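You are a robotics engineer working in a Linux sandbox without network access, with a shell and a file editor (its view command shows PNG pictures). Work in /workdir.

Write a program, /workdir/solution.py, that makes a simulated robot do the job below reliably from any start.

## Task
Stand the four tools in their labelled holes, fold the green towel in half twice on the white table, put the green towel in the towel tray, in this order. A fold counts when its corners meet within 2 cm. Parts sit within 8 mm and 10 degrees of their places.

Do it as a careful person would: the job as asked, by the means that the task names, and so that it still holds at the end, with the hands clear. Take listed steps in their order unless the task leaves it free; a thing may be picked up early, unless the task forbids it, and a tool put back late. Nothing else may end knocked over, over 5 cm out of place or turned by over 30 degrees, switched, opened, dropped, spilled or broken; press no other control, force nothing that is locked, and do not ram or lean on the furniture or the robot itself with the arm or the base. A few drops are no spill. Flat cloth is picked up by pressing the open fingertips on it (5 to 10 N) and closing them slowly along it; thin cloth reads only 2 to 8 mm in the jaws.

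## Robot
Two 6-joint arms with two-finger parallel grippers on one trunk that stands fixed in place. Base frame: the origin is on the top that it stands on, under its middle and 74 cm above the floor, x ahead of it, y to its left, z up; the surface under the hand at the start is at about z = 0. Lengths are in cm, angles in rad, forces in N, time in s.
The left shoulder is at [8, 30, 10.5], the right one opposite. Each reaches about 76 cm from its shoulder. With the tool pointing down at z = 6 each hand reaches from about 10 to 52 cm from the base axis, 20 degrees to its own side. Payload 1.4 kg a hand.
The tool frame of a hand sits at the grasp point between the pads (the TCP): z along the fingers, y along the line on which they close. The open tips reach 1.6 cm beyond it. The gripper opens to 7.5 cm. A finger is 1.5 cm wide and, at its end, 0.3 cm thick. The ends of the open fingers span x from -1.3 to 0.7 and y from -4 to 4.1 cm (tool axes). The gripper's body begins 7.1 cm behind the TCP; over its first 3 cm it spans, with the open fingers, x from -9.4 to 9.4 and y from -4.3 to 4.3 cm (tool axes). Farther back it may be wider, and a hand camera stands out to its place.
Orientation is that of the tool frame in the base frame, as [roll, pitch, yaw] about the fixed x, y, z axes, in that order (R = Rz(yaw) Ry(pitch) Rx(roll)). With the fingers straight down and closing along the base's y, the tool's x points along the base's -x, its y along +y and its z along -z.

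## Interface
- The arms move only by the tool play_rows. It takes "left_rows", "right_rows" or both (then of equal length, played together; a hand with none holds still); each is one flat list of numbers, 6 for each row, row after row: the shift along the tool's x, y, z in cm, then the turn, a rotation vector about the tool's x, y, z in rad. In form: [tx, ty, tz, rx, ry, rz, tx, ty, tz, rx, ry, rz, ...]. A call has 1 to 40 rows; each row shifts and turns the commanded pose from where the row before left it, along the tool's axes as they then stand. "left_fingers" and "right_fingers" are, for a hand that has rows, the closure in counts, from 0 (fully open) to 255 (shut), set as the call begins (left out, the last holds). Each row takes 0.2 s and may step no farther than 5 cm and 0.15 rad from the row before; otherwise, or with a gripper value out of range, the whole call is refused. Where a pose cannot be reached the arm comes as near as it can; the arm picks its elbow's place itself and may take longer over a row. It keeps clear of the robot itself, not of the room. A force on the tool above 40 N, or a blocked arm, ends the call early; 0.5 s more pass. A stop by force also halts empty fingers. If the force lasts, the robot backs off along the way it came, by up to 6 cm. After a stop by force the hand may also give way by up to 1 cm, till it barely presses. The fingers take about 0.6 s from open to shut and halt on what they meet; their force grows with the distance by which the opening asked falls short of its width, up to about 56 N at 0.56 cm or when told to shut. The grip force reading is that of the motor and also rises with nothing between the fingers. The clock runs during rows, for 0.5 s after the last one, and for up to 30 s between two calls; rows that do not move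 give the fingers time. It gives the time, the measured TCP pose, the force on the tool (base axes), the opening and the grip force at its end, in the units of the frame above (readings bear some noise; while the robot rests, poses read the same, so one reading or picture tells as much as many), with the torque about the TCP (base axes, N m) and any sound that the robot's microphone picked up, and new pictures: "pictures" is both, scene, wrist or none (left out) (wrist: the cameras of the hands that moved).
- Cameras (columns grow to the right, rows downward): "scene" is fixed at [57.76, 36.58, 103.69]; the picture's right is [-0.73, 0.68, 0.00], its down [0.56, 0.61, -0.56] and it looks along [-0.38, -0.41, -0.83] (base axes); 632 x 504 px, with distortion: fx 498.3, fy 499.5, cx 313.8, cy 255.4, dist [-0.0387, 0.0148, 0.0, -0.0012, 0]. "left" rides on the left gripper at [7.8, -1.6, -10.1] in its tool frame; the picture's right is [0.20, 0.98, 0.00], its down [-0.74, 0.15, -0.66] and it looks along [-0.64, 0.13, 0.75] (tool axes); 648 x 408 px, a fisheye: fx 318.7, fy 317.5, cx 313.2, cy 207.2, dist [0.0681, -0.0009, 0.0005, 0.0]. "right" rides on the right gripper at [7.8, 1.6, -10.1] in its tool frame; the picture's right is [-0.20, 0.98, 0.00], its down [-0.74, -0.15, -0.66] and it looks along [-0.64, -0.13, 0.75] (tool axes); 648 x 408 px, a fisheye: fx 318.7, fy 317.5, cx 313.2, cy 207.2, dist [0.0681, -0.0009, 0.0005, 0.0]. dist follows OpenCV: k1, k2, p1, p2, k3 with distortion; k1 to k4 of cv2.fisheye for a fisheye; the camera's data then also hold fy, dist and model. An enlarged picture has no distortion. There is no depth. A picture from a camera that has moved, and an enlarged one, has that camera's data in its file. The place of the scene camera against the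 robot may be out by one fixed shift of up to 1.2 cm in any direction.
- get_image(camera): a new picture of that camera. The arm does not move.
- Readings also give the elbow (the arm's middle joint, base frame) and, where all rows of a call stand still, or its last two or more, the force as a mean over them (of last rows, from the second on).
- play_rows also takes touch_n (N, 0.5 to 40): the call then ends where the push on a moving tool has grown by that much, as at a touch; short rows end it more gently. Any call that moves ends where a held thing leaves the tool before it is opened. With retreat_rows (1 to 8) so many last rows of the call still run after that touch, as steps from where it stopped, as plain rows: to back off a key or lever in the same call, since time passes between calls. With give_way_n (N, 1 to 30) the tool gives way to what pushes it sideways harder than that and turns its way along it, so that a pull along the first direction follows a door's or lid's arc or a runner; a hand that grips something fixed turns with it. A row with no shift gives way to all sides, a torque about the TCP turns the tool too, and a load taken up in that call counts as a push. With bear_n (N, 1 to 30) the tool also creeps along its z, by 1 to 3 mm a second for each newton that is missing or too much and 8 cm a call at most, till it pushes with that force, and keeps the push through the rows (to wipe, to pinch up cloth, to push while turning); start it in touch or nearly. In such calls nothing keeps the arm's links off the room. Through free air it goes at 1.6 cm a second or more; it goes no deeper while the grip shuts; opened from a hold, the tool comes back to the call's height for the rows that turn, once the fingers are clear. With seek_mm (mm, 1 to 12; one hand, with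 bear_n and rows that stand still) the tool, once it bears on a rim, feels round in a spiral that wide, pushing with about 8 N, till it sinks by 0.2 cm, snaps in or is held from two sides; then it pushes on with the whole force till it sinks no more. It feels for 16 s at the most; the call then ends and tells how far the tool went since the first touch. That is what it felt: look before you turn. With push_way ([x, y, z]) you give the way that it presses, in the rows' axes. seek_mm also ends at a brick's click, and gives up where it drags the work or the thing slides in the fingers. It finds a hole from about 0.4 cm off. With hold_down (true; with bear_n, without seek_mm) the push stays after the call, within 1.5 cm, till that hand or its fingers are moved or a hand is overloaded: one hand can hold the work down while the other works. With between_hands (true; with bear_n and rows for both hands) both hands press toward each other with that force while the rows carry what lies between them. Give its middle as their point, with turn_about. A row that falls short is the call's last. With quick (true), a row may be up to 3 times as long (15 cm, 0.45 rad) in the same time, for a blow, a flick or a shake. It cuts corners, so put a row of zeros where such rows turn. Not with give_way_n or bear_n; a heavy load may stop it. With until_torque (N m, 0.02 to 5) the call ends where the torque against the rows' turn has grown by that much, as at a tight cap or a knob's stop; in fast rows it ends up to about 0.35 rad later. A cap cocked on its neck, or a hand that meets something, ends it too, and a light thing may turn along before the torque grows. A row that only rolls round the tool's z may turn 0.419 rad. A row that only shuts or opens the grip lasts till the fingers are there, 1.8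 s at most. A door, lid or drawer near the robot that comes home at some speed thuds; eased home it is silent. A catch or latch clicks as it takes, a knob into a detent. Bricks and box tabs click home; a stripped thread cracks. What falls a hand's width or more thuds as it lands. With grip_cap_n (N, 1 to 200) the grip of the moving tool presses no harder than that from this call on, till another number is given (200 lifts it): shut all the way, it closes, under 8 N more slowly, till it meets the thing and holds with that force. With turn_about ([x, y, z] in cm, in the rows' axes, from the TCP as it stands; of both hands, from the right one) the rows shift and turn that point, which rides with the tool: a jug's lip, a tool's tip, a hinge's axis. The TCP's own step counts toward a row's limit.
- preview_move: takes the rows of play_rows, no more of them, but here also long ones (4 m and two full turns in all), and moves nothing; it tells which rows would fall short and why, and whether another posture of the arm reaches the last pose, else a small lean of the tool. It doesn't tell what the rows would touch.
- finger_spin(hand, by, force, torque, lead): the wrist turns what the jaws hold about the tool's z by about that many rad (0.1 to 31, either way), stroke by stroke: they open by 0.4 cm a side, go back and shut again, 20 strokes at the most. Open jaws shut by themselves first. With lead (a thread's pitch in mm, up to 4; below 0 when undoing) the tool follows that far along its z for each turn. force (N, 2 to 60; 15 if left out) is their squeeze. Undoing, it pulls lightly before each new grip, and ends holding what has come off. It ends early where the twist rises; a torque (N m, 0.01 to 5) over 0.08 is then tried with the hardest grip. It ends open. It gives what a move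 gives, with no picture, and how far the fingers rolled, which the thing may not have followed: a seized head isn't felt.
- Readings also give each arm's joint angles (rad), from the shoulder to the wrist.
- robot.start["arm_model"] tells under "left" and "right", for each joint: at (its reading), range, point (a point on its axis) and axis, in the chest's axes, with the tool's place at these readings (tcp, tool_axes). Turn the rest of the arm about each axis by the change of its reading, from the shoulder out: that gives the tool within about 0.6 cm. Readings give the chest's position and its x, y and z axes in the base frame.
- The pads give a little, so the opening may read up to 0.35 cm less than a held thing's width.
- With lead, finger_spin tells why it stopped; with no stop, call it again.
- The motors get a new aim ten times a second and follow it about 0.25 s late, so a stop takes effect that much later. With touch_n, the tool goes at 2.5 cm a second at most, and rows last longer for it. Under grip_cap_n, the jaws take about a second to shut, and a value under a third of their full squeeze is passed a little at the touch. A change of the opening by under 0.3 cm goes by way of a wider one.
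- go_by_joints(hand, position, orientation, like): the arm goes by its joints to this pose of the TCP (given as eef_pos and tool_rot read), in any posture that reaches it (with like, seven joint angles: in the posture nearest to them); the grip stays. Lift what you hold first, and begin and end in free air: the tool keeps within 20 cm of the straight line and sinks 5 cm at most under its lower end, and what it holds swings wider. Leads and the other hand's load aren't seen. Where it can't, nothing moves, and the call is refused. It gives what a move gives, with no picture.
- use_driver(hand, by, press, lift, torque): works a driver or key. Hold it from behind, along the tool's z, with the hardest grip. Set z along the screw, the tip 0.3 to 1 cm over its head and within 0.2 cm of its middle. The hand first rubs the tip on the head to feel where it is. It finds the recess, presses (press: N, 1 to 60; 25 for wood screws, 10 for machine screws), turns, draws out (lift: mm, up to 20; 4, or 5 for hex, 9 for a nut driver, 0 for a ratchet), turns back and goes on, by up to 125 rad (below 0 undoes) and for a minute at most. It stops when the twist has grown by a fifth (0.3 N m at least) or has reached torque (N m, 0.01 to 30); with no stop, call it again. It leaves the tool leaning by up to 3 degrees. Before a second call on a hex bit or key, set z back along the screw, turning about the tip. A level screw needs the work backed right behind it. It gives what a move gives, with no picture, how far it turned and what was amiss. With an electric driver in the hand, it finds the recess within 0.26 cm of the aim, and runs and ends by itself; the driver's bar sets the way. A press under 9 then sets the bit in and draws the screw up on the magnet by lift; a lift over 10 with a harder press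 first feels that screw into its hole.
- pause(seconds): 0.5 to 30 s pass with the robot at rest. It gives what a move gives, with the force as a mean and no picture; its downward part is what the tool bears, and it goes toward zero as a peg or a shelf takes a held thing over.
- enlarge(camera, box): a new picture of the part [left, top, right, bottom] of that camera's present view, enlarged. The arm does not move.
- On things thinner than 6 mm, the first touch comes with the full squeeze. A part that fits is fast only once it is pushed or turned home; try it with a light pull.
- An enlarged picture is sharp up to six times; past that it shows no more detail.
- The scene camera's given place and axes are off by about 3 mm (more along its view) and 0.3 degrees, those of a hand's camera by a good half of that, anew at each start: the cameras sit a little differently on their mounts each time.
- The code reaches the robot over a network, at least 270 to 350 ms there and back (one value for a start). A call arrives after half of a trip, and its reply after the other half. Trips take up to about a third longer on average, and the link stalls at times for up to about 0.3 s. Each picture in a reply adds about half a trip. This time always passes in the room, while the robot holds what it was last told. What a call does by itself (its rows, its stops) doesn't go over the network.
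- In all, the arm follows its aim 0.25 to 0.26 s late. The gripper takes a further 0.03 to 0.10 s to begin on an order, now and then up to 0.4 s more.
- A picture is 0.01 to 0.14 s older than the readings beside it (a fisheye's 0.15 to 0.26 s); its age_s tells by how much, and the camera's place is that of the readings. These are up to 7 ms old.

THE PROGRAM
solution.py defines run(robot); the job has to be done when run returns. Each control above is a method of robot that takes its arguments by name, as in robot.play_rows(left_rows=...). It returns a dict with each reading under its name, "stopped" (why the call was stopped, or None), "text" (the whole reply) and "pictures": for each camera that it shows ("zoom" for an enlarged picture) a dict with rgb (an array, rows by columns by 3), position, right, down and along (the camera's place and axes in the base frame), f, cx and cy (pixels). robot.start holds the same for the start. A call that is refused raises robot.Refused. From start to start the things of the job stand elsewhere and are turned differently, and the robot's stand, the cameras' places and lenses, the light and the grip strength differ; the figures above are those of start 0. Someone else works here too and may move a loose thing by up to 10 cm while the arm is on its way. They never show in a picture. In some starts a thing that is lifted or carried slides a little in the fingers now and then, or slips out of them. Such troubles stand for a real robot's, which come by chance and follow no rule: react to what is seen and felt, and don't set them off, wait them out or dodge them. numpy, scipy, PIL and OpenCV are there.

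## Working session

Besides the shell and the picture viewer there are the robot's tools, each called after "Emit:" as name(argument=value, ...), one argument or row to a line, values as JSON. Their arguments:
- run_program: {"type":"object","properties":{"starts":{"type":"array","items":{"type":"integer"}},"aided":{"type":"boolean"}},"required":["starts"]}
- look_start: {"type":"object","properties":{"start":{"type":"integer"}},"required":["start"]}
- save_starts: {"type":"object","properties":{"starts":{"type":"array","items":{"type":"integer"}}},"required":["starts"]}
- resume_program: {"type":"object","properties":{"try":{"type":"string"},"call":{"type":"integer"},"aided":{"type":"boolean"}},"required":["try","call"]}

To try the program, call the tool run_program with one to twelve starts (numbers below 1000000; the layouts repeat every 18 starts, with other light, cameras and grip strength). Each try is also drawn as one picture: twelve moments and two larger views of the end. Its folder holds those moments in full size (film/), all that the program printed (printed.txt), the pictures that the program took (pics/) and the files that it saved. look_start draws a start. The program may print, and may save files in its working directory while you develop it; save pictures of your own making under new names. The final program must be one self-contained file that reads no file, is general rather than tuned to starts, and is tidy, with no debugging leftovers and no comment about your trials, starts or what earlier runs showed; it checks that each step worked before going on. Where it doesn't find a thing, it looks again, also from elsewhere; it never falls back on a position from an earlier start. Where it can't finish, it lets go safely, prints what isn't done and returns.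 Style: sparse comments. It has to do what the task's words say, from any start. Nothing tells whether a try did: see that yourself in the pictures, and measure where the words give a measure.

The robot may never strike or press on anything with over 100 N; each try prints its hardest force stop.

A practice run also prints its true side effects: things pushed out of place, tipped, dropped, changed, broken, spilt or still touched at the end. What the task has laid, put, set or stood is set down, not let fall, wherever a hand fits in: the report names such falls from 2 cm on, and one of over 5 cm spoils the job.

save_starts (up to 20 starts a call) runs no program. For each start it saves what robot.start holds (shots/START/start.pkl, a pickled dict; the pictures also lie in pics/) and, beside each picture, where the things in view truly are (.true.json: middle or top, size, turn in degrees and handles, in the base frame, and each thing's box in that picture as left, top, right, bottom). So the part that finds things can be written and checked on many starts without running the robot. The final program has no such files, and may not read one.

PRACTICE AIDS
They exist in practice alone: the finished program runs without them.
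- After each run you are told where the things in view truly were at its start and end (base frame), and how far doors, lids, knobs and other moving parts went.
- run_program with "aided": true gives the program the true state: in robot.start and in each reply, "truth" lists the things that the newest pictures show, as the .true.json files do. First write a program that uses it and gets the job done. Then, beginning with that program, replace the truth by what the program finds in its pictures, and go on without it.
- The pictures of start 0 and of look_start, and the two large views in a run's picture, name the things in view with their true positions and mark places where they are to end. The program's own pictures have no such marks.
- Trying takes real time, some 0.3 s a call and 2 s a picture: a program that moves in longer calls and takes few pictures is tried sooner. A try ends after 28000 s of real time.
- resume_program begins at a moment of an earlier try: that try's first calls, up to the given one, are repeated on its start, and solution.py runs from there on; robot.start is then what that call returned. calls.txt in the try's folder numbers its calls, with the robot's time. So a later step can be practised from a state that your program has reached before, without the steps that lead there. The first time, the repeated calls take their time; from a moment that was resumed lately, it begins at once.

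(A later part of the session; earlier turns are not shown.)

View /workdir/v/m146.png

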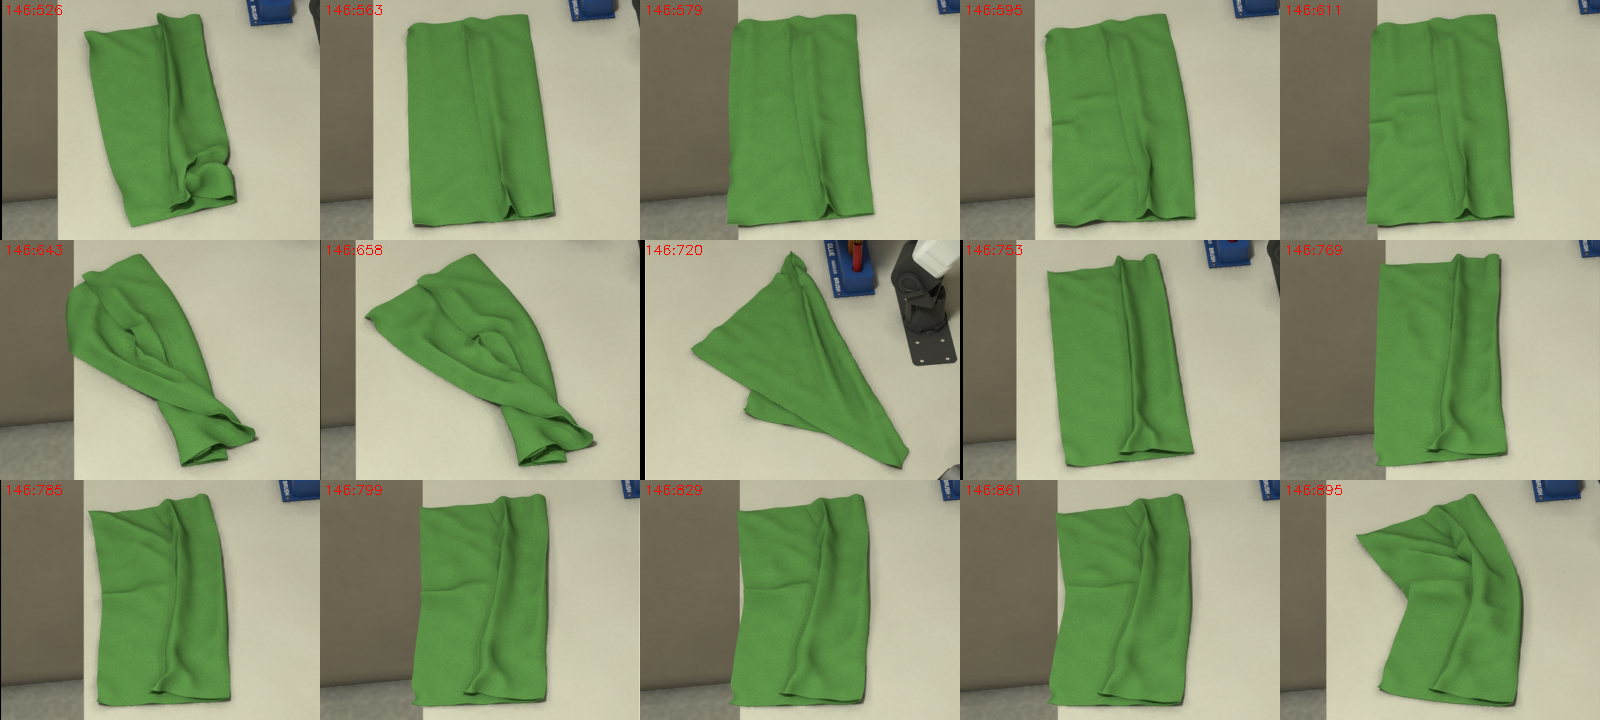

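View /workdir/v/m148.png

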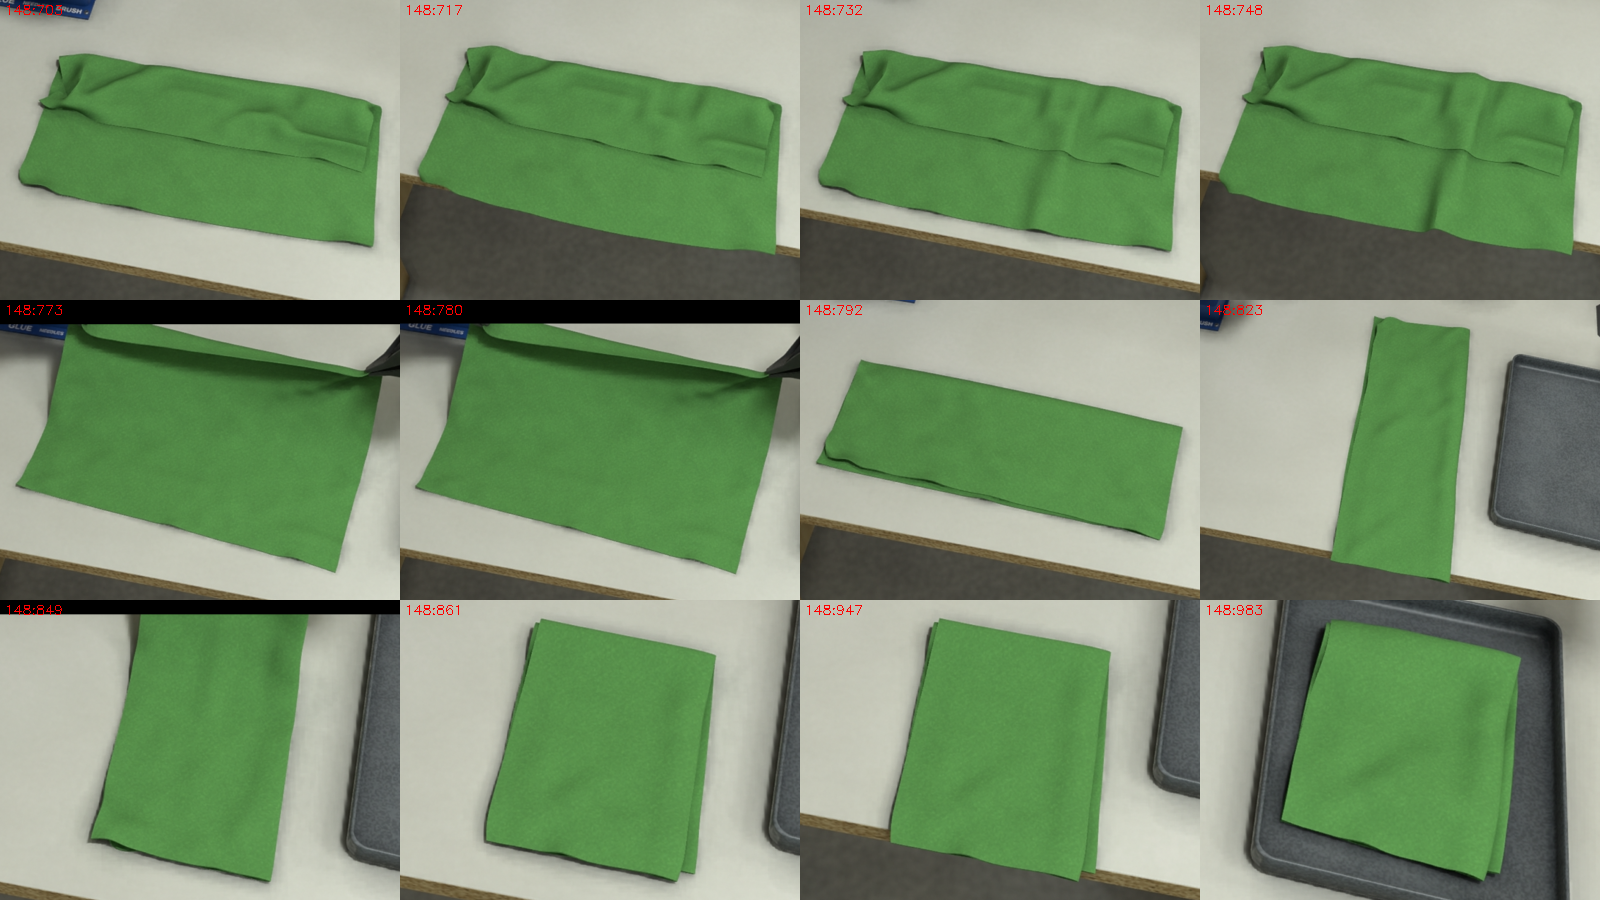

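```bash
cd /workdir && cat src/70_hands.py src/75_clamps.py
```

```text
TIP = vec(0.2, 0, 1.6)
WORK_AREA = Map([18, -50], [50, 6], 5.0).points()
PINCH_PRESS_N, LEVEL_PRESS_N, EMPTY = 8, 11, 0.07


def tip_of(arm):
    return arm.pose.to_world(TIP)


def hand_at(point, yaw, tilt=0.0):
    rot = pointing(yaw, tilt)
    return Pose(point - rot @ TIP, rot)


def drawn_back(pose, height):
    """The hand moved along its fingers until its tips are at this height."""
    return pose.moved(pose.rot[:, 2] * (height - pose.to_world(TIP)[2]) / pose.rot[2, 2])


def reaching(arm, point, yaw, lean=0.0):
    """The hand with its fingertips at the point, tipped outward as far as it has to be; None if out of reach."""
    outward = bearing(point - arm.base)
    pose = hand_at(point, outward + np.clip(wrap(yaw - outward), -1.9, 1.9)).turned(turn(lean * heading(yaw)), point)
    return arm.eased(pose, 0.06, TIP, heading(yaw)) or arm.eased(pose, 0.06, TIP)


class Pinch:
    """A place to pinch the cloth, aimed by a corner near it. The ridge that it raises runs along the hand's yaw."""

    def __init__(self, point, yaw, jaws, corner=None, frames=()):
        self.point, self.yaw, self.jaws, self.corner, self.frames = point, wrap(yaw), jaws, corner, frames

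    def path(self, pose):
        """Where a hand goes that draws the cloth along from the first of the frames through the others."""
        return [Pose(frame.to_world(self.frames[0].to_local(pose.pos)), frame.rot @ self.frames[0].rot.T @ pose.rot)
                for frame in self.frames[1:]]


class Hands:
    """Pinches, moves and releases cloth."""

    def __init__(self, rig):
        self.rig, self.fixtures, self.obstacles, self.holding = rig, [], [], set()
        self.levels, self.yaws, self.leans = (dict.fromkeys(rig.arms, 0.0) for _ in range(3))
        self.misses = 0

    def other(self, arm):
        return self.rig.left if arm is self.rig.right else self.rig.right

    def around(self, arm):
        centres, radii = all_balls(self.other(arm), self.other(arm).pose)
        return self.obstacles + [lambda points: (cdist(points, centres) - radii).min(1) - 1.0]

    def stance(self, arm, pinch, offset=0.0, spare=0.05):
        """The most upright hand that has both fingertips on the table at the pinch; None if there is none."""
        space = Space(arm, self.obstacles, pinch.jaws)
        for tilt in sorted(np.linspace(-0.45, 0.45, 31), key=abs):
            pose = hand_at(pinch.point + offset, pinch.yaw, tilt)
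            if all(min(arm.margin(step), arm.margin(step.raised(1.5))) > spare
                   and space.room(step.moved(0.6 * UP - offset)) > spare for step in [pose] + pinch.path(pose)):
                return pose
        return None

    def feasible(self, arm, point, yaws, *details):
        """The pinch with the first of the yaws that the arm can take; None if there is none."""
        for yaw in yaws:
            pinch = Pinch(point, yaw, *details)
            if self.stance(arm, pinch, spare=0.05 if pinch.frames else 0.14):
                return pinch
        return None

    def offset(self, arm, shape, corner, expected=None):
        """How far off a corner of the towel lies by the arm's readings, judged by the hand's own camera."""
        view, around = self.rig.hand_view(arm), 0.0 if expected is None else expected
        view.pos = view.pos - around
        offset = shape.offset_in(view, corner, self.levels[arm] + 0.1)
        if offset is None and expected is None:
            raise Failed("the towel is no longer as it was")
        return expected if offset is None else around + offset

    def come_down(self, pinches):
        for arm, pinch in pinches.items():
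            self.yaws[arm], self.leans[arm] = pinch.yaw, 0.0
            space = Space(arm, self.around(arm), max(pinch.jaws, arm.opening))
            self.rig.travel(space, reaching(arm, pinch.point + 5 * UP, pinch.yaw), jaws=pinch.jaws, rest=1)

    def pinch(self, shape, pinches):
        self.misses = (self.misses + 1) % 4
        self.come_down(pinches)
        offsets = {arm: self.offset(arm, shape, pinch.corner) for arm, pinch in pinches.items()}
        for attempt in range(3):
            eased = self.press(pinches, offsets)
            self.level_fingers(pinches)
            self.levels.update({arm: np.clip(tip_of(arm)[2] - 0.1, -1.2, 1.2) for arm in pinches})
            errors = {arm: at(tip_of(arm) - self.offset(arm, shape, pinch.corner, offsets[arm]) - pinch.point, 0)
                      for arm, pinch in pinches.items()}
            note("down", [(arm.name, errors[arm][:2], self.levels[arm], self.leans[arm]) for arm in pinches])
            worst = max(norm(np.cross(errors[arm], heading(pinch.yaw))) for arm, pinch in pinches.items())
            if attempt == 2 or worst < 0.8:
                break
            self.ease_off(eased)
            offsets = {arm: offsets[arm] - errors[arm] for arm in pinches}
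        self.stay(pinches, rest=2, bear_n=PINCH_PRESS_N)
        self.stay(pinches, rest=3, bear_n=PINCH_PRESS_N, jaws=0, grip_cap_n=7)
        self.stay(pinches, jaws=0, grip_cap_n=200)
        self.holding |= set(pinches)
        self.ease_off(eased)
        note("gripped", [arm.opening for arm in pinches], Cs())
        self.check_hold()
        self.misses = 0

    def shove(self, pinches):
        """Draws the towel over the table under the open fingertips. The joints' lag is taken back before they lift."""
        self.come_down(pinches)
        eased = self.press(pinches, dict.fromkeys(pinches, 0.0))
        if len(pinches) == 1:
            self.level_fingers(pinches)
        paths, strains = {arm: pinch.path(arm.pose) for arm, pinch in pinches.items()}, dict.fromkeys(pinches, 0.0)
        self.rig.move(paths, step=0.9, bear_n=5)
        for _ in range(4):
            lags = {arm: at(path[-1].pos - arm.pose.pos, 0) for arm, path in paths.items()}
            note("lag", list(lags.values()))
            if max(map(norm, lags.values())) < 0.3:
                break
            self.rig.move({arm: [arm.pose.moved(lag)] for arm, lag in lags.items()}, bear_n=5)
            strains = {arm: strains[arm] + lags[arm] for arm in pinches}
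        note("shoved", [(tip_of(arm), arm.force, arm.margin(arm.pose)) for arm in pinches], Cs())
        self.rig.move({arm: [arm.pose.moved(0.3 * UP - strain)] for arm, strain in strains.items()})
        self.ease_off(eased)
        self.rig.lift(pinches, 5)

    def face(self, arm, tip, yaw, distance):
        """Looks along yaw at the towel in the other hand; gives the camera's place and its ray to the tip."""
        plumb = tip_of(self.other(arm))
        space = Space(arm, self.around(arm) + [rod(tip, plumb, distance / 2)])
        self.rig.travel(space, hand_at(tip - distance * heading(yaw) + 2 * UP, yaw, 1.2), jaws=FULL_OPENING, rest=2)
        view = self.rig.hand_view(arm)
        return view.pos, lowest_ray(view, plumb)

    def sight_tip(self, arm, tip):
        """Finds the lowest point of the hanging towel from two places, lowering the towel until it is about at tip."""
        for _ in range(3):
            first, first_ray = self.face(arm, tip, bearing(tip - arm.base) - 0.4, 14)
            place, ray = self.face(arm, tip, bearing(tip - arm.base) + 0.05, 14)
            reach = np.linalg.lstsq(np.c_[-first_ray, ray][:2], (first - place)[:2], rcond=None)[0][1]
            plumb = (tip_of(self.other(arm)) - place)[:2] @ ray[:2]
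            seen = place + np.clip(reach, plumb - 10, plumb + 10) * ray
            note("sighted", seen, reach - plumb, Cs())
            if seen[2] < tip[2] + 5:
                return seen
            self.carry({self.other(arm): [tip_of(self.other(arm)) - (seen - tip) * UP]}, rest=3)
        raise Failed("the towel's lowest corner is not to be made out")

    def catch(self, arm, tip, yaw, depth):
        """Grips the lowest point of the hanging towel, from below so that no other cloth gets between the fingers."""
        way = heading(yaw)
        place, ray = self.face(arm, tip, yaw, 8)
        tip = tip + np.clip(place + ray * norm((tip - place)[:2]) - tip, -2, 2)
        note("near", tip, yaw, Cs())
        aims = (hand_at(tip + (1.3 + depth) * way + depth * UP, yaw, tilt) for tilt in np.linspace(1.95, 1.3, 14))
        space = Space(arm, self.obstacles)
        aim = next((aim for aim in aims if min(space.room(aim), space.room(aim.moved(-8 * way))) > 1), None)
        if aim is None:
            return False
        self.rig.go(arm, aim.moved(-7.5 * way), aim, step=1.0)
        self.rig.settle({arm: aim}, 0.2)
        dev_look(self, [arm], "around")  #DEV
        self.stay([arm], jaws=0, grip_cap_n=8, rest=8)
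        note("caught %.2f" % arm.opening, Cs())
        if arm.opening < 0.7:
            self.stay([arm], jaws=0, grip_cap_n=200)
        if EMPTY <= arm.opening < 0.7:
            self.holding.add(arm)
        else:
            self.stay([arm], jaws=FULL_OPENING, grip_cap_n=200)
        self.yaws[arm] = yaw
        self.rig.go(arm, aim.moved(3 * UP - 8 * way if arm in self.holding else -12 * way), step=2.0)
        return arm in self.holding

    def poised(self, arm, pinch, offset):
        """The hand just over the pinch, shifted by as much of the offset as it can reach."""
        aim = next(filter(None, (self.stance(arm, pinch, part * offset) for part in np.linspace(1, 0, 8))), None)
        if aim is None:
            raise Failed(f"out of the {arm.name} hand's reach")
        aim = aim.turned(turn(self.leans[arm] * heading(pinch.yaw)), aim.to_world(TIP))
        return drawn_back(aim.raised(self.levels[arm]), self.levels[arm] + 1.4)

    def press(self, pinches, offsets):
        """Presses the fingertips down. Gives for each hand the step that takes the strain off its joints again."""
        aims = {arm: self.poised(arm, pinch, offsets[arm]) for arm, pinch in pinches.items()}
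        braces = {arm: arm.braced(aim, PINCH_PRESS_N) for arm, aim in aims.items()}
        self.rig.move({arm: [aim] for arm, aim in aims.items()}, step=1.2)
        self.rig.settle(aims, 0.15, 1 if self.holding else 3)
        self.rig.move({arm: [aim] * 4 + [aim.toward(drawn_back(braces[arm], aim.to_world(TIP)[2]), part)
                                         for part in np.linspace(0, 1, 8)] for arm, aim in aims.items()},
                      rest=2, bear_n=PINCH_PRESS_N)
        return {arm: Pose(aim.pos - braces[arm].pos + UP, aim.rot @ braces[arm].rot.T) for arm, aim in aims.items()}

    def ease_off(self, steps):
        paths = {arm: [Pose(arm.pose.pos + step.pos, step.rot @ arm.pose.rot)] for arm, step in steps.items()}
        self.rig.move(paths, step=1.2)

    def level_fingers(self, arms):
        """Leans each pressing hand in ever smaller steps away from the fingertip that bears, until both do."""
        steps = dict.fromkeys(arms, 0.0)
        for _ in range(10):
            pending = [arm for arm in arms if not 0 < abs(steps[arm]) < 0.012 and abs(self.leans[arm]) < 0.19]
            if not pending:
                return
            for arm in pending:
                torque = (arm.torque - np.cross(tip_of(arm) - arm.pose.pos, arm.force) / 100) @ heading(self.yaws[arm])
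                steps[arm] = np.copysign(steps[arm] / (2 if torque * steps[arm] < 0 else 1) or 0.04, torque)
            self.lean({arm: steps[arm] * (arm in pending) for arm in arms}, bear_n=LEVEL_PRESS_N)

    def lean(self, angles, **options):
        for arm, angle in angles.items():
            self.leans[arm] += angle
        self.rig.move({arm: [arm.pose.turned(turn(angle * heading(self.yaws[arm])), tip_of(arm))]
                       for arm, angle in angles.items()}, rest=2, **options)

    def check_hold(self):
        for arm in self.holding:
            if arm.opening < EMPTY:
                raise Failed(f"the {arm.name} hand does not hold the towel")

    def stay(self, arms, **options):
        return self.rig.move({arm: [arm.pose] for arm in arms}, **options)

    def carry(self, tracks, yaws=None, step=2.0, **options):
        """Moves the fingertips through the points in step with each other, turning the hands on the way."""
        tracks = {arm: np.array([tip_of(arm), *points]) for arm, points in tracks.items()}
        run = np.r_[0, np.cumsum(np.max([np.linalg.norm(np.diff(t, axis=0), axis=1) for t in tracks.values()], 0))]
        marks = np.linspace(0, run[-1], int(run[-1] / step) + 2)
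        paths = {}
        for arm, track in tracks.items():
            points = np.transpose([np.interp(marks, run, axis) for axis in track.T])
            angles = np.linspace(self.yaws[arm], (yaws or self.yaws)[arm], len(marks))
            paths[arm] = [reaching(arm, point, yaw) for point, yaw in zip(points[1:], angles[1:])]
            if not all(paths[arm]) or min(map(Space(arm, self.fixtures, arm.opening).room, paths[arm])) < 0:
                raise Failed(f"no clear way for the {arm.name} hand")
        self.yaws.update(yaws or {})
        reply = self.rig.move(paths, step=1.5 * step, **options)
        self.check_hold()
        if reply["stopped"]:
            raise Failed(reply["stopped"].split(";")[0])

    def tighten(self, most):
        """Draws the right hand away until the cloth between the hands is taut, and gives their distance."""
        left, right = self.rig.arms
        for _ in range(7):
            span = tip_of(right) - tip_of(left)
            pulls = vec(left.force @ unit(span), -right.force @ unit(span))
            note("taut?", norm(span), pulls)
            if norm(span) > most - 0.7 or pulls.min() > 2 and pulls.mean() > 3.5:
                break
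            self.carry({left: [tip_of(left)], right: [tip_of(right) + min(2, most - norm(span)) * unit(span)]}, rest=3)
        return norm(tip_of(right) - tip_of(left))

    def lay(self, ends, profile):
        """Draws the hanging cloth to the ends; the profile gives shares of the way still to go, and heights."""
        self.carry({arm: [at(end + part * (tip_of(arm) - end), self.levels[arm] + height) for part, height in profile]
                    for arm, end in ends.items()}, step=1.6, rest=1)

    def hang(self, points, yaws):
        self.carry({arm: [at(tip_of(arm), max(tip_of(arm)[2], point[2] / 3)), point] for arm, point in points.items()},
                   yaws, rest=3)
        note("hanging", [arm.opening for arm in points], Cs())
        if VERBOSE: self.rig.zoom(box_corners(np.mean(list(points.values()), 0) * [1, 1, 0.5], [10, 12 * len(points), 15]))  #DEV

    def release(self, arms):
        self.holding -= set(arms)
        if arms:
            self.stay(arms, jaws=4.5, rest=2)
            self.rig.lift(arms, 6)

    def heap_up(self, arms):
        """Lifts the towel over the middle of the table and lowers it there."""
        self.carry({arm: [vec(28, 8 * arm.side - 20, height) for height in (42, 2)] for arm in arms})

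    def let_go(self):
        """Lowers whatever is still held onto the table, opens and lifts the hands."""
        held = [arm for arm in self.rig.arms if arm in self.holding and arm.opening >= EMPTY and tip_of(arm)[2] > 3]
        self.holding = set()
        for arm in self.rig.arms:
            with suppress(Failed):
                if held and arm not in held:
                    self.rig.stand_aside(arm, WORK_AREA, self.around(arm), always=True)
        with suppress(Failed):
            if held:
                self.heap_up(held)
        with suppress(Failed):
            self.release([arm for arm in self.rig.arms if arm.opening < 3 or tip_of(arm)[2] < 3])


FRONT, OVERHANG, LOW_PITCH = TABLE_HIGH[0], 2.25, 0.45
# By the number of layers, whose edges are never quite flush.
GRIP_DEPTHS = {1: 2.2, 2: 2.4, 4: 3.1}
# The cloth that the closing fingers push in between the hands.
SLACK = 0.6


def sideways(arm, point, slope, pitch, yaw=0.0):
    """The hand reaching in and down from its own side. The pitch turns the held end of the cloth up."""
    rot = turn(yaw * UP) @ turn([0, -pitch, 0]) @ turn(arm.side * (slope - np.pi / 2) * AHEAD) @ pointing(0)
    return Pose(point - rot @ TIP, rot)


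def lowest_tip(pose, opening):
    return min(pose.to_world(finger_points(opening, side))[:, 2].min() for side in (1, -1))


class Clamps:
    """Both hands reach in from the sides and hold the corners of the towel's far end flat between their fingers."""

    def __init__(self, hands):
        self.hands, self.rig, self.arms = hands, hands.rig, hands.rig.arms
        self.pitches, self.grips, self.depth, self.span, self.attitude, self.shut = {}, {}, 0.0, 0.0, None, False

    def pose(self, arm, point, pitch, yaw=0.0, wanted=0.7):
        """The hand at the slope nearest to the wanted one that it can take."""
        space = Space(arm, self.hands.fixtures, arm.opening)
        leeway = (1.5 if point[0] > FRONT else 0.5) - self.hands.levels[arm]
        for slope in sorted(np.arange(0.7, 1.5, 0.04), key=lambda slope: abs(slope - wanted)):
            pose = sideways(arm, point, slope, pitch, yaw)
            if arm.margin(pose) > 0.1 and space.room(pose.raised(leeway)) > 0:
                return pose
        raise Failed(f"out of the {arm.name} hand's reach")

    def go(self, points, step=1.0):
        self.rig.move({arm: [self.pose(arm, point, self.pitches[arm])] for arm, point in points.items()}, step=step)
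        self.hands.check_hold()

    def feel(self, arm, way):
        self.hands.stay([arm], rest=8, bear_n=3.5, push_way=(way @ arm.pose.rot).tolist())

    def come_beside(self, arm, shape, corner):
        """Feels for the table's top and its edge, and gives the place for the fingertips at the corner."""
        beside = at([FRONT + 2.4, corner.to_world([-1.8, 1, 0])[1]], 0)
        pitch = self.pitches[arm] = next((pitch for pitch in np.arange(0, LOW_PITCH, 0.05)
                                          if arm.margin(sideways(arm, beside + 3 * UP, 0.7, pitch)) > 0.12), LOW_PITCH)
        above = self.pose(arm, corner.to_world([0, OVERHANG + 3, 5.8]), pitch, wanted=1.0)
        self.rig.travel(Space(arm, self.hands.around(arm)), above, jaws=6.0)
        self.rig.go(arm, above.raised(1.4 - lowest_tip(above, arm.opening)))
        self.feel(arm, -UP)
        level = lowest_tip(arm.pose, arm.opening)
        self.hands.levels[arm] = np.clip(level, -1.2, 1.2)
        beside += [0, self.hands.offset(arm, shape, corner.to_world([1, 3, 0]))[1], self.hands.levels[arm] - 0.3]
        self.rig.go(arm, above.raised(0.5), self.pose(arm, beside + 4 * UP, pitch + 0.1))
        self.go({arm: beside})
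        self.feel(arm, -AHEAD)
        beside[0] = tip_of(arm)[0] + 0.3
        note("felt", arm.name, level, pitch, beside)
        self.rig.settle({arm: self.pose(arm, beside, pitch)}, 0.15, 2)
        return beside - [0, arm.side * (self.depth + 1.8), 0]

    def grip(self, shape, corners, layers):
        self.depth = GRIP_DEPTHS[layers]
        spots = {arm: self.come_beside(arm, shape, corners[arm]) for arm in self.arms}
        self.go(spots)
        self.go(spots)
        dev_look(self.hands, corners, "around")  #DEV
        self.hands.stay(self.arms, jaws=0, grip_cap_n=7, rest=6)
        self.hands.stay(self.arms, jaws=0, grip_cap_n=200)
        self.hands.holding, self.attitude, self.shut = set(self.arms), (LOW_PITCH, 0), True
        self.grips = {arm: at(tip_of(arm) - corners[arm].pos, self.hands.levels[arm]) for arm in self.arms}
        self.span = (tip_of(self.rig.left) - tip_of(self.rig.right))[1] + SLACK
        note("gripped", [arm.opening for arm in corners], list(self.grips.values()), self.span)
        dev_look(self.hands, corners, "clamped")  #DEV
        self.hands.check_hold()

    def abreast(self, middle, yaw):
        return {arm: middle + arm.side * self.span / 2 * heading(yaw + np.pi / 2) + self.hands.levels[arm] * UP
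                for arm in self.arms}

    def middle(self):
        return np.mean([tip_of(arm) - self.hands.levels[arm] * UP for arm in self.arms], 0)

    def carry(self, *stations):
        """Each station gives the point between the hands, their pitch and their yaw."""
        stations = [np.hstack(station) for station in [(self.middle(), *self.attitude), *stations]]
        steps = np.vstack([np.linspace(a, b, int(norm(b - a) / 2.5) + 2)[1:] for a, b in zip(stations, stations[1:])])
        reply = self.rig.move({arm: [self.pose(arm, self.abreast(step[:3], step[4])[arm], *step[3:]) for step in steps]
                               for arm in self.arms}, step=1.5, rest=2)
        self.attitude = min(steps, key=lambda step: norm(step[:3] - self.middle()))[3:]
        self.hands.check_hold()
        if reply["stopped"]:
            raise Failed(reply["stopped"].split(";")[0])

    def draw_in(self, length, y):
        """Lets the cloth hang before the table and draws it in over the edge, until its free end lies on the table."""
        self.carry(([FRONT + 14 - 0.23 * length, y, min(length + 3, 39.3)], 1.5, 0))
        dev_look(self.hands, [], "hanging")  #DEV
        self.carry(([FRONT + 5, y, length - 10], 1.4, 0), ([FRONT - 10, y, 0.45 * length], 1.1, 0),
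                   ([FRONT - 14.5 - 0.36 * length, y, 0.43 * length], LOW_PITCH, 0))
        dev_look(self.hands, [], "drawn in")  #DEV

    def over(self, corners, back, height):
        points = {arm: corners[arm].pos + self.grips[arm] + [-back, 0, height] for arm in self.arms}
        excess = (points[self.rig.left] - points[self.rig.right])[1] - self.span
        return {arm: point - [0, arm.side * excess / 2, 0] for arm, point in points.items()}

    def lay_on(self, corners, height):
        """Brings the held corners forward onto these, the lower fingers passing just over the cloth below."""
        self.carry((np.mean(list(self.over(corners, 7, 6.5).values()), 0), LOW_PITCH, 0))
        self.go(self.over(corners, 1.2, height + 0.6))
        self.shift_to(self.over(corners, 0.2, height))
        dev_look(self.hands, self.arms, "low")  #DEV
        self.leave_flat(0)

    def shift_to(self, points):
        """The last small step. It leaves the hands' distance alone, which would only strain the taut cloth."""
        steps = {arm: point - tip_of(arm) for arm, point in points.items()}
        sideward = np.mean(list(steps.values()), 0)[1]
        self.rig.move({arm: [arm.pose.moved([step[0], sideward, step[2]])] for arm, step in steps.items()}, step=0.5)

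    def release(self):
        self.hands.holding, self.shut = set(), False
        self.hands.stay(self.arms, jaws=1.4, rest=1)
        way_out = ((0.8, 0.8), (self.depth + 0.8, 2.1))
        self.rig.move({arm: [arm.pose.moved([0, arm.side * aside, up]) for aside, up in way_out] for arm in self.arms},
                      step=0.8)
        self.rig.lift(self.arms, 4, jaws=4.0, step=0.8)
        dev_look(self.hands, self.arms, "opened")  #DEV

    def leave_flat(self, floor):
        """Lets go and pats down the corners, which the fingers have bent up."""
        yaw = self.attitude[1]
        spots = {arm: at(tip_of(arm), self.hands.levels[arm] + floor) for arm in self.arms}
        self.release()
        crease = [(0, 1, 5.5), (0, -1, 4), (0, 0.8, 1.8), (0, 0.9, 0)]
        corner = [(0, 0.9, 2.6), (0.6, self.depth - 0.9, 2.4), (0.7, self.depth - 0.7, 0)]
        for pat in (crease, corner) if floor else (crease,):
            self.rig.move({arm: [self.pose(arm, spot + turn(yaw * UP) @ [x, arm.side * y, z], LOW_PITCH, yaw, 0.95)
                                 for x, y, z in pat] for arm, spot in spots.items()}, step=1.0, jaws=0.4, rest=3)
            dev_look(self.hands, self.arms, "patting")  #DEV
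        self.rig.lift(self.arms, 6, step=1.0)
        dev_look(self.hands, self.arms, "patted")  #DEV

    def let_go(self):
        """Releases whatever is still held, having drawn it onto the table if it was lifted."""
        if self.shut:
            self.hands.holding, (_, y, height) = set(), self.middle()
            with suppress(Failed):
                if height > 2:
                    self.carry(([36, min(y, -6), max(height / 2, 8)], 0.8, 0), ([30, min(y, -6), 3], LOW_PITCH, 0))
            self.release()
```

```bash
cd /workdir && cat src/60_cloth.py; grep -n "clock" src/*.py
```

```text
TOWEL_SHORT, TOWEL_LONG = 28.0, 38.5
TOWEL_DIAGONAL, TOWEL_AREA = np.hypot(TOWEL_SHORT, TOWEL_LONG), TOWEL_SHORT * TOWEL_LONG
TABLE = Map(TABLE_LOW, TABLE_HIGH + [7, 0], 0.2)


def green_in(view):
    return (grown(colour_mask(view, "green"), 3) & colour_mask(view, "green", 0.8)).astype(np.float32)


class Corner:
    """A bend of the outline. One that a hand holds has the angle 0."""

    def __init__(self, pos, inward, angle):
        self.pos, self.inward, self.angle = pos, inward, angle

    def inset(self, distance):
        return self.pos + distance * self.inward


class Edge:
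    """The straight line between two corners of the outline, from the left one to the right one."""

    def __init__(self, shape, ends):
        self.right, self.left = sorted(ends, key=lambda corner: corner.pos[1])
        self.middle, self.length = (self.left.pos + self.right.pos) / 2, norm(self.right.pos - self.left.pos)
        self.along = unit(self.right.pos - self.left.pos)
        across = np.cross(UP, self.along)
        self.inward = across * np.sign(across @ (self.left.inward + self.right.inward))
        depths = shape.depth(np.linspace(self.left.pos, self.right.pos, 40))
        self.free, self.follows_cloth = depths < 1.6, depths.min() > -2.5
        self.square = [corner for corner, side in ((self.left, 1), (self.right, -1)) if abs(corner.angle - 1.6) < 0.35
                       and corner.inward @ unit(side * self.along + self.inward) > np.cos(0.25)]
        self.free_ends = {end for end, free in ((self.left, self.free[:6]), (self.right, self.free[-6:])) if free.all()}
        self.clean = len(self.square) == 2 and abs(depths - 1).max() < 1.9 and abs(self.length - TOWEL_LONG) < 1.6


class Shape:
    """The towel's outline on the table."""

    def __init__(self, view, mask):
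        self.view, self.mask = view, mask
        inside, outside = (np.maximum(ndimage.distance_transform_edt(part) - 0.5, 0) for part in (mask, ~mask))
        self.depths = ndimage.gaussian_filter((inside - outside) * TABLE.cell, 0.8)
        self.area = mask.sum() * TABLE.cell ** 2
        self.middle = at(TABLE.xy[mask].mean(0), 0)
        rim = ndimage.gaussian_filter1d(TABLE.low + outline(mask)[:, ::-1] * TABLE.cell, 1.0, axis=0, mode="wrap")
        run = np.r_[0, np.cumsum(np.linalg.norm(np.diff(rim, axis=0), axis=1))]
        steps = np.arange(0, run[-1], 0.2)
        self.rim = np.c_[np.interp(steps, run, rim[:, 0]), np.interp(steps, run, rim[:, 1]), 0 * steps]

    def corners(self, widest=2.4):
        """The outline's outward bends, each with the angle between its sides."""
        before, after = (unit(np.roll(self.rim, steps, 0) - self.rim) for steps in (18, -18))
        angles = np.arccos(np.clip((before * after).sum(1), -1, 1))
        sharpest = np.flatnonzero((angles == ndimage.minimum_filter1d(angles, 25, mode="wrap")) & (angles < widest))
        found = [Corner(self.rim[i], unit(before[i] + after[i]), angles[i]) for i in sharpest]
        return [corner for corner in found if self.depth(corner.inset(0.7)) > 0]

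    def depth(self, points):
        """How far inside the outline the points are."""
        cells = TABLE.cells(points)
        depths = ndimage.map_coordinates(self.depths, cells.reshape(-1, 2).T, order=1, mode="nearest")
        return depths.reshape(cells.shape[:-1])

    def edges(self):
        return [Edge(self, ends) for ends in combinations(self.corners(), 2)]

    def side(self, start, way, steps):
        """A point and the outward direction of the straight side that is met on the way out from beside start."""
        leftward = np.cross(UP, way)
        tracks = (start + steps[:, None] * leftward)[:, None] + np.arange(0, 45, 0.05)[:, None] * way
        slope, distance = siegelslopes(0.05 * np.argmin(self.depth(tracks) > 0, 1), steps)
        return start + distance * way, unit(way - slope * leftward)

    def end(self, inside, way, hand):
        """The frame at the left (1) or right (-1) corner of the end toward way: x along the end, y into the cloth."""
        point, way = self.side(inside, way, np.linspace(-5, 5, 15))
        beside, across = self.side(point - 1.5 * way, hand * np.cross(UP, way), hand * np.linspace(0, 6, 15))
        point, way = self.side(beside - 2 * way, way, -hand * np.linspace(1.5, 12, 15))
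        corner = np.linalg.lstsq([way, across], [point @ way, beside @ across], rcond=None)[0]
        return Pose(corner, np.c_[-hand * np.cross(UP, way), -way, UP])

    def seam(self, edge):
        """How plainly a dark line follows the edge where it crosses the cloth."""
        band = np.linspace(edge.left.pos, edge.right.pos, 300)[:, None] + np.linspace(-2, 2, 61)[:, None] * edge.inward
        shade = np.log(sample(self.view.rgb[..., 1].astype(np.float32), self.view.project(band)) + 8)
        groove = ndimage.gaussian_filter(shade, (4, 4)) - ndimage.gaussian_filter(shade, (4, 1))
        inside = self.depth(band) > 1.0
        return float((groove * inside).max(1)[inside[:, 30]].mean()) if inside[:, 30].any() else 0.0

    def is_hem(self, edge):
        """Whether the edge is one of the cloth's own. A plain seam makes up for a corner that has curled."""
        if edge.free_ends & set(edge.square):
            return edge.clean or edge.free.all() or self.seam(edge) > 0.02
        return bool(edge.free_ends) and self.seam(edge) > 0.07

    def offset_in(self, view, point, level, slack=4.0):
        """How far off the outline around the point appears in a hand's picture, or None if it looks different."""
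        near = Map(point - 5 - slack, point + 5 + slack, 0.1)
        margin = int(slack / near.cell)
        known = near.picture(view, level, (~view.blind).astype(np.float32))
        seen = (2 * near.picture(view, level, green_in(view)) - 1) * known
        expected = 2 * sample(self.mask.astype(np.float32), TABLE.cells(near.xy)[..., ::-1]) - 1
        weight = np.exp(-((near.xy - point[:2]) ** 2).sum(-1) / 18).astype(np.float32)
        inner = np.s_[margin:-margin, margin:-margin]
        match = cv2.matchTemplate(seen, (expected * weight)[inner], cv2.TM_CCORR)
        match /= cv2.matchTemplate(known, weight[inner], cv2.TM_CCORR) + 1
        shifts = (np.moveaxis(np.indices(match.shape), 0, -1) - margin) * near.cell
        best = np.unravel_index(np.argmax(match - 0.003 * (shifts ** 2).sum(-1)), match.shape)
        note("match", shifts[best], match[best])
        return at(shifts[best], 0) if match[best] > 0.68 and abs(shifts[best]).max() < slack - 0.15 else None


class Oblong:
    """The rectangle around an outline, with its axes nearest to those of the base."""

    def __init__(self, shape):
        middle, _, degrees = cv2.minAreaRect(shape.rim[:, :2].astype(np.float32))
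        self.shape, self.pose = shape, Pose(at(middle, 0), turn(UP * wrap(np.radians(degrees), np.pi / 2)))
        self.ahead, self.leftward, _ = self.pose.rot.T
        self.size = np.ptp(self.pose.to_local(shape.rim), axis=0)
        self.fill = shape.area / self.size[:2].prod()


def lowest_ray(view, plumb):
    """The ray to the lowest point of the towel that hangs from plumb, scaled to reach out one cm on the level."""
    rays = np.vstack([np.empty((0, 3))] + [view.rays(pixels_of(blob)) for blob in blobs(green_in(view) > 0.5, 80)])
    rays /= np.linalg.norm(rays[:, :2], axis=1, keepdims=True)
    points = view.pos + rays * norm((plumb - view.pos)[:2])
    rays = rays[(np.linalg.norm((points - plumb)[:, :2], axis=1) < 15) & (points[:, 2] > 6)]
    if not len(rays):
        raise Failed("the lifted towel is not to be seen")
    return rays[rays[:, 2] < rays[:, 2].min() + 0.006].mean(0)


def find_towel(view):
    """The largest patch of green on the table, continued where an arm hides what lies between two patches."""
    found = blobs(closed(TABLE.picture(view, 0.2, green_in(view)) > 0.5, 1), 30 / TABLE.cell ** 2)
    if not found:
        return None
    green, hidden = np.any(found, 0), TABLE.picture(view, 0.2, view.blind.astype(np.float32)) > 0.5
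    hull = cv2.convexHull(outline(green).astype(np.int32))
    between = cv2.fillConvexPoly(np.zeros(green.shape, np.uint8), hull, 1) > 0
    return Shape(view, ndimage.binary_fill_holes(blobs(green | hidden & between)[0]))
```

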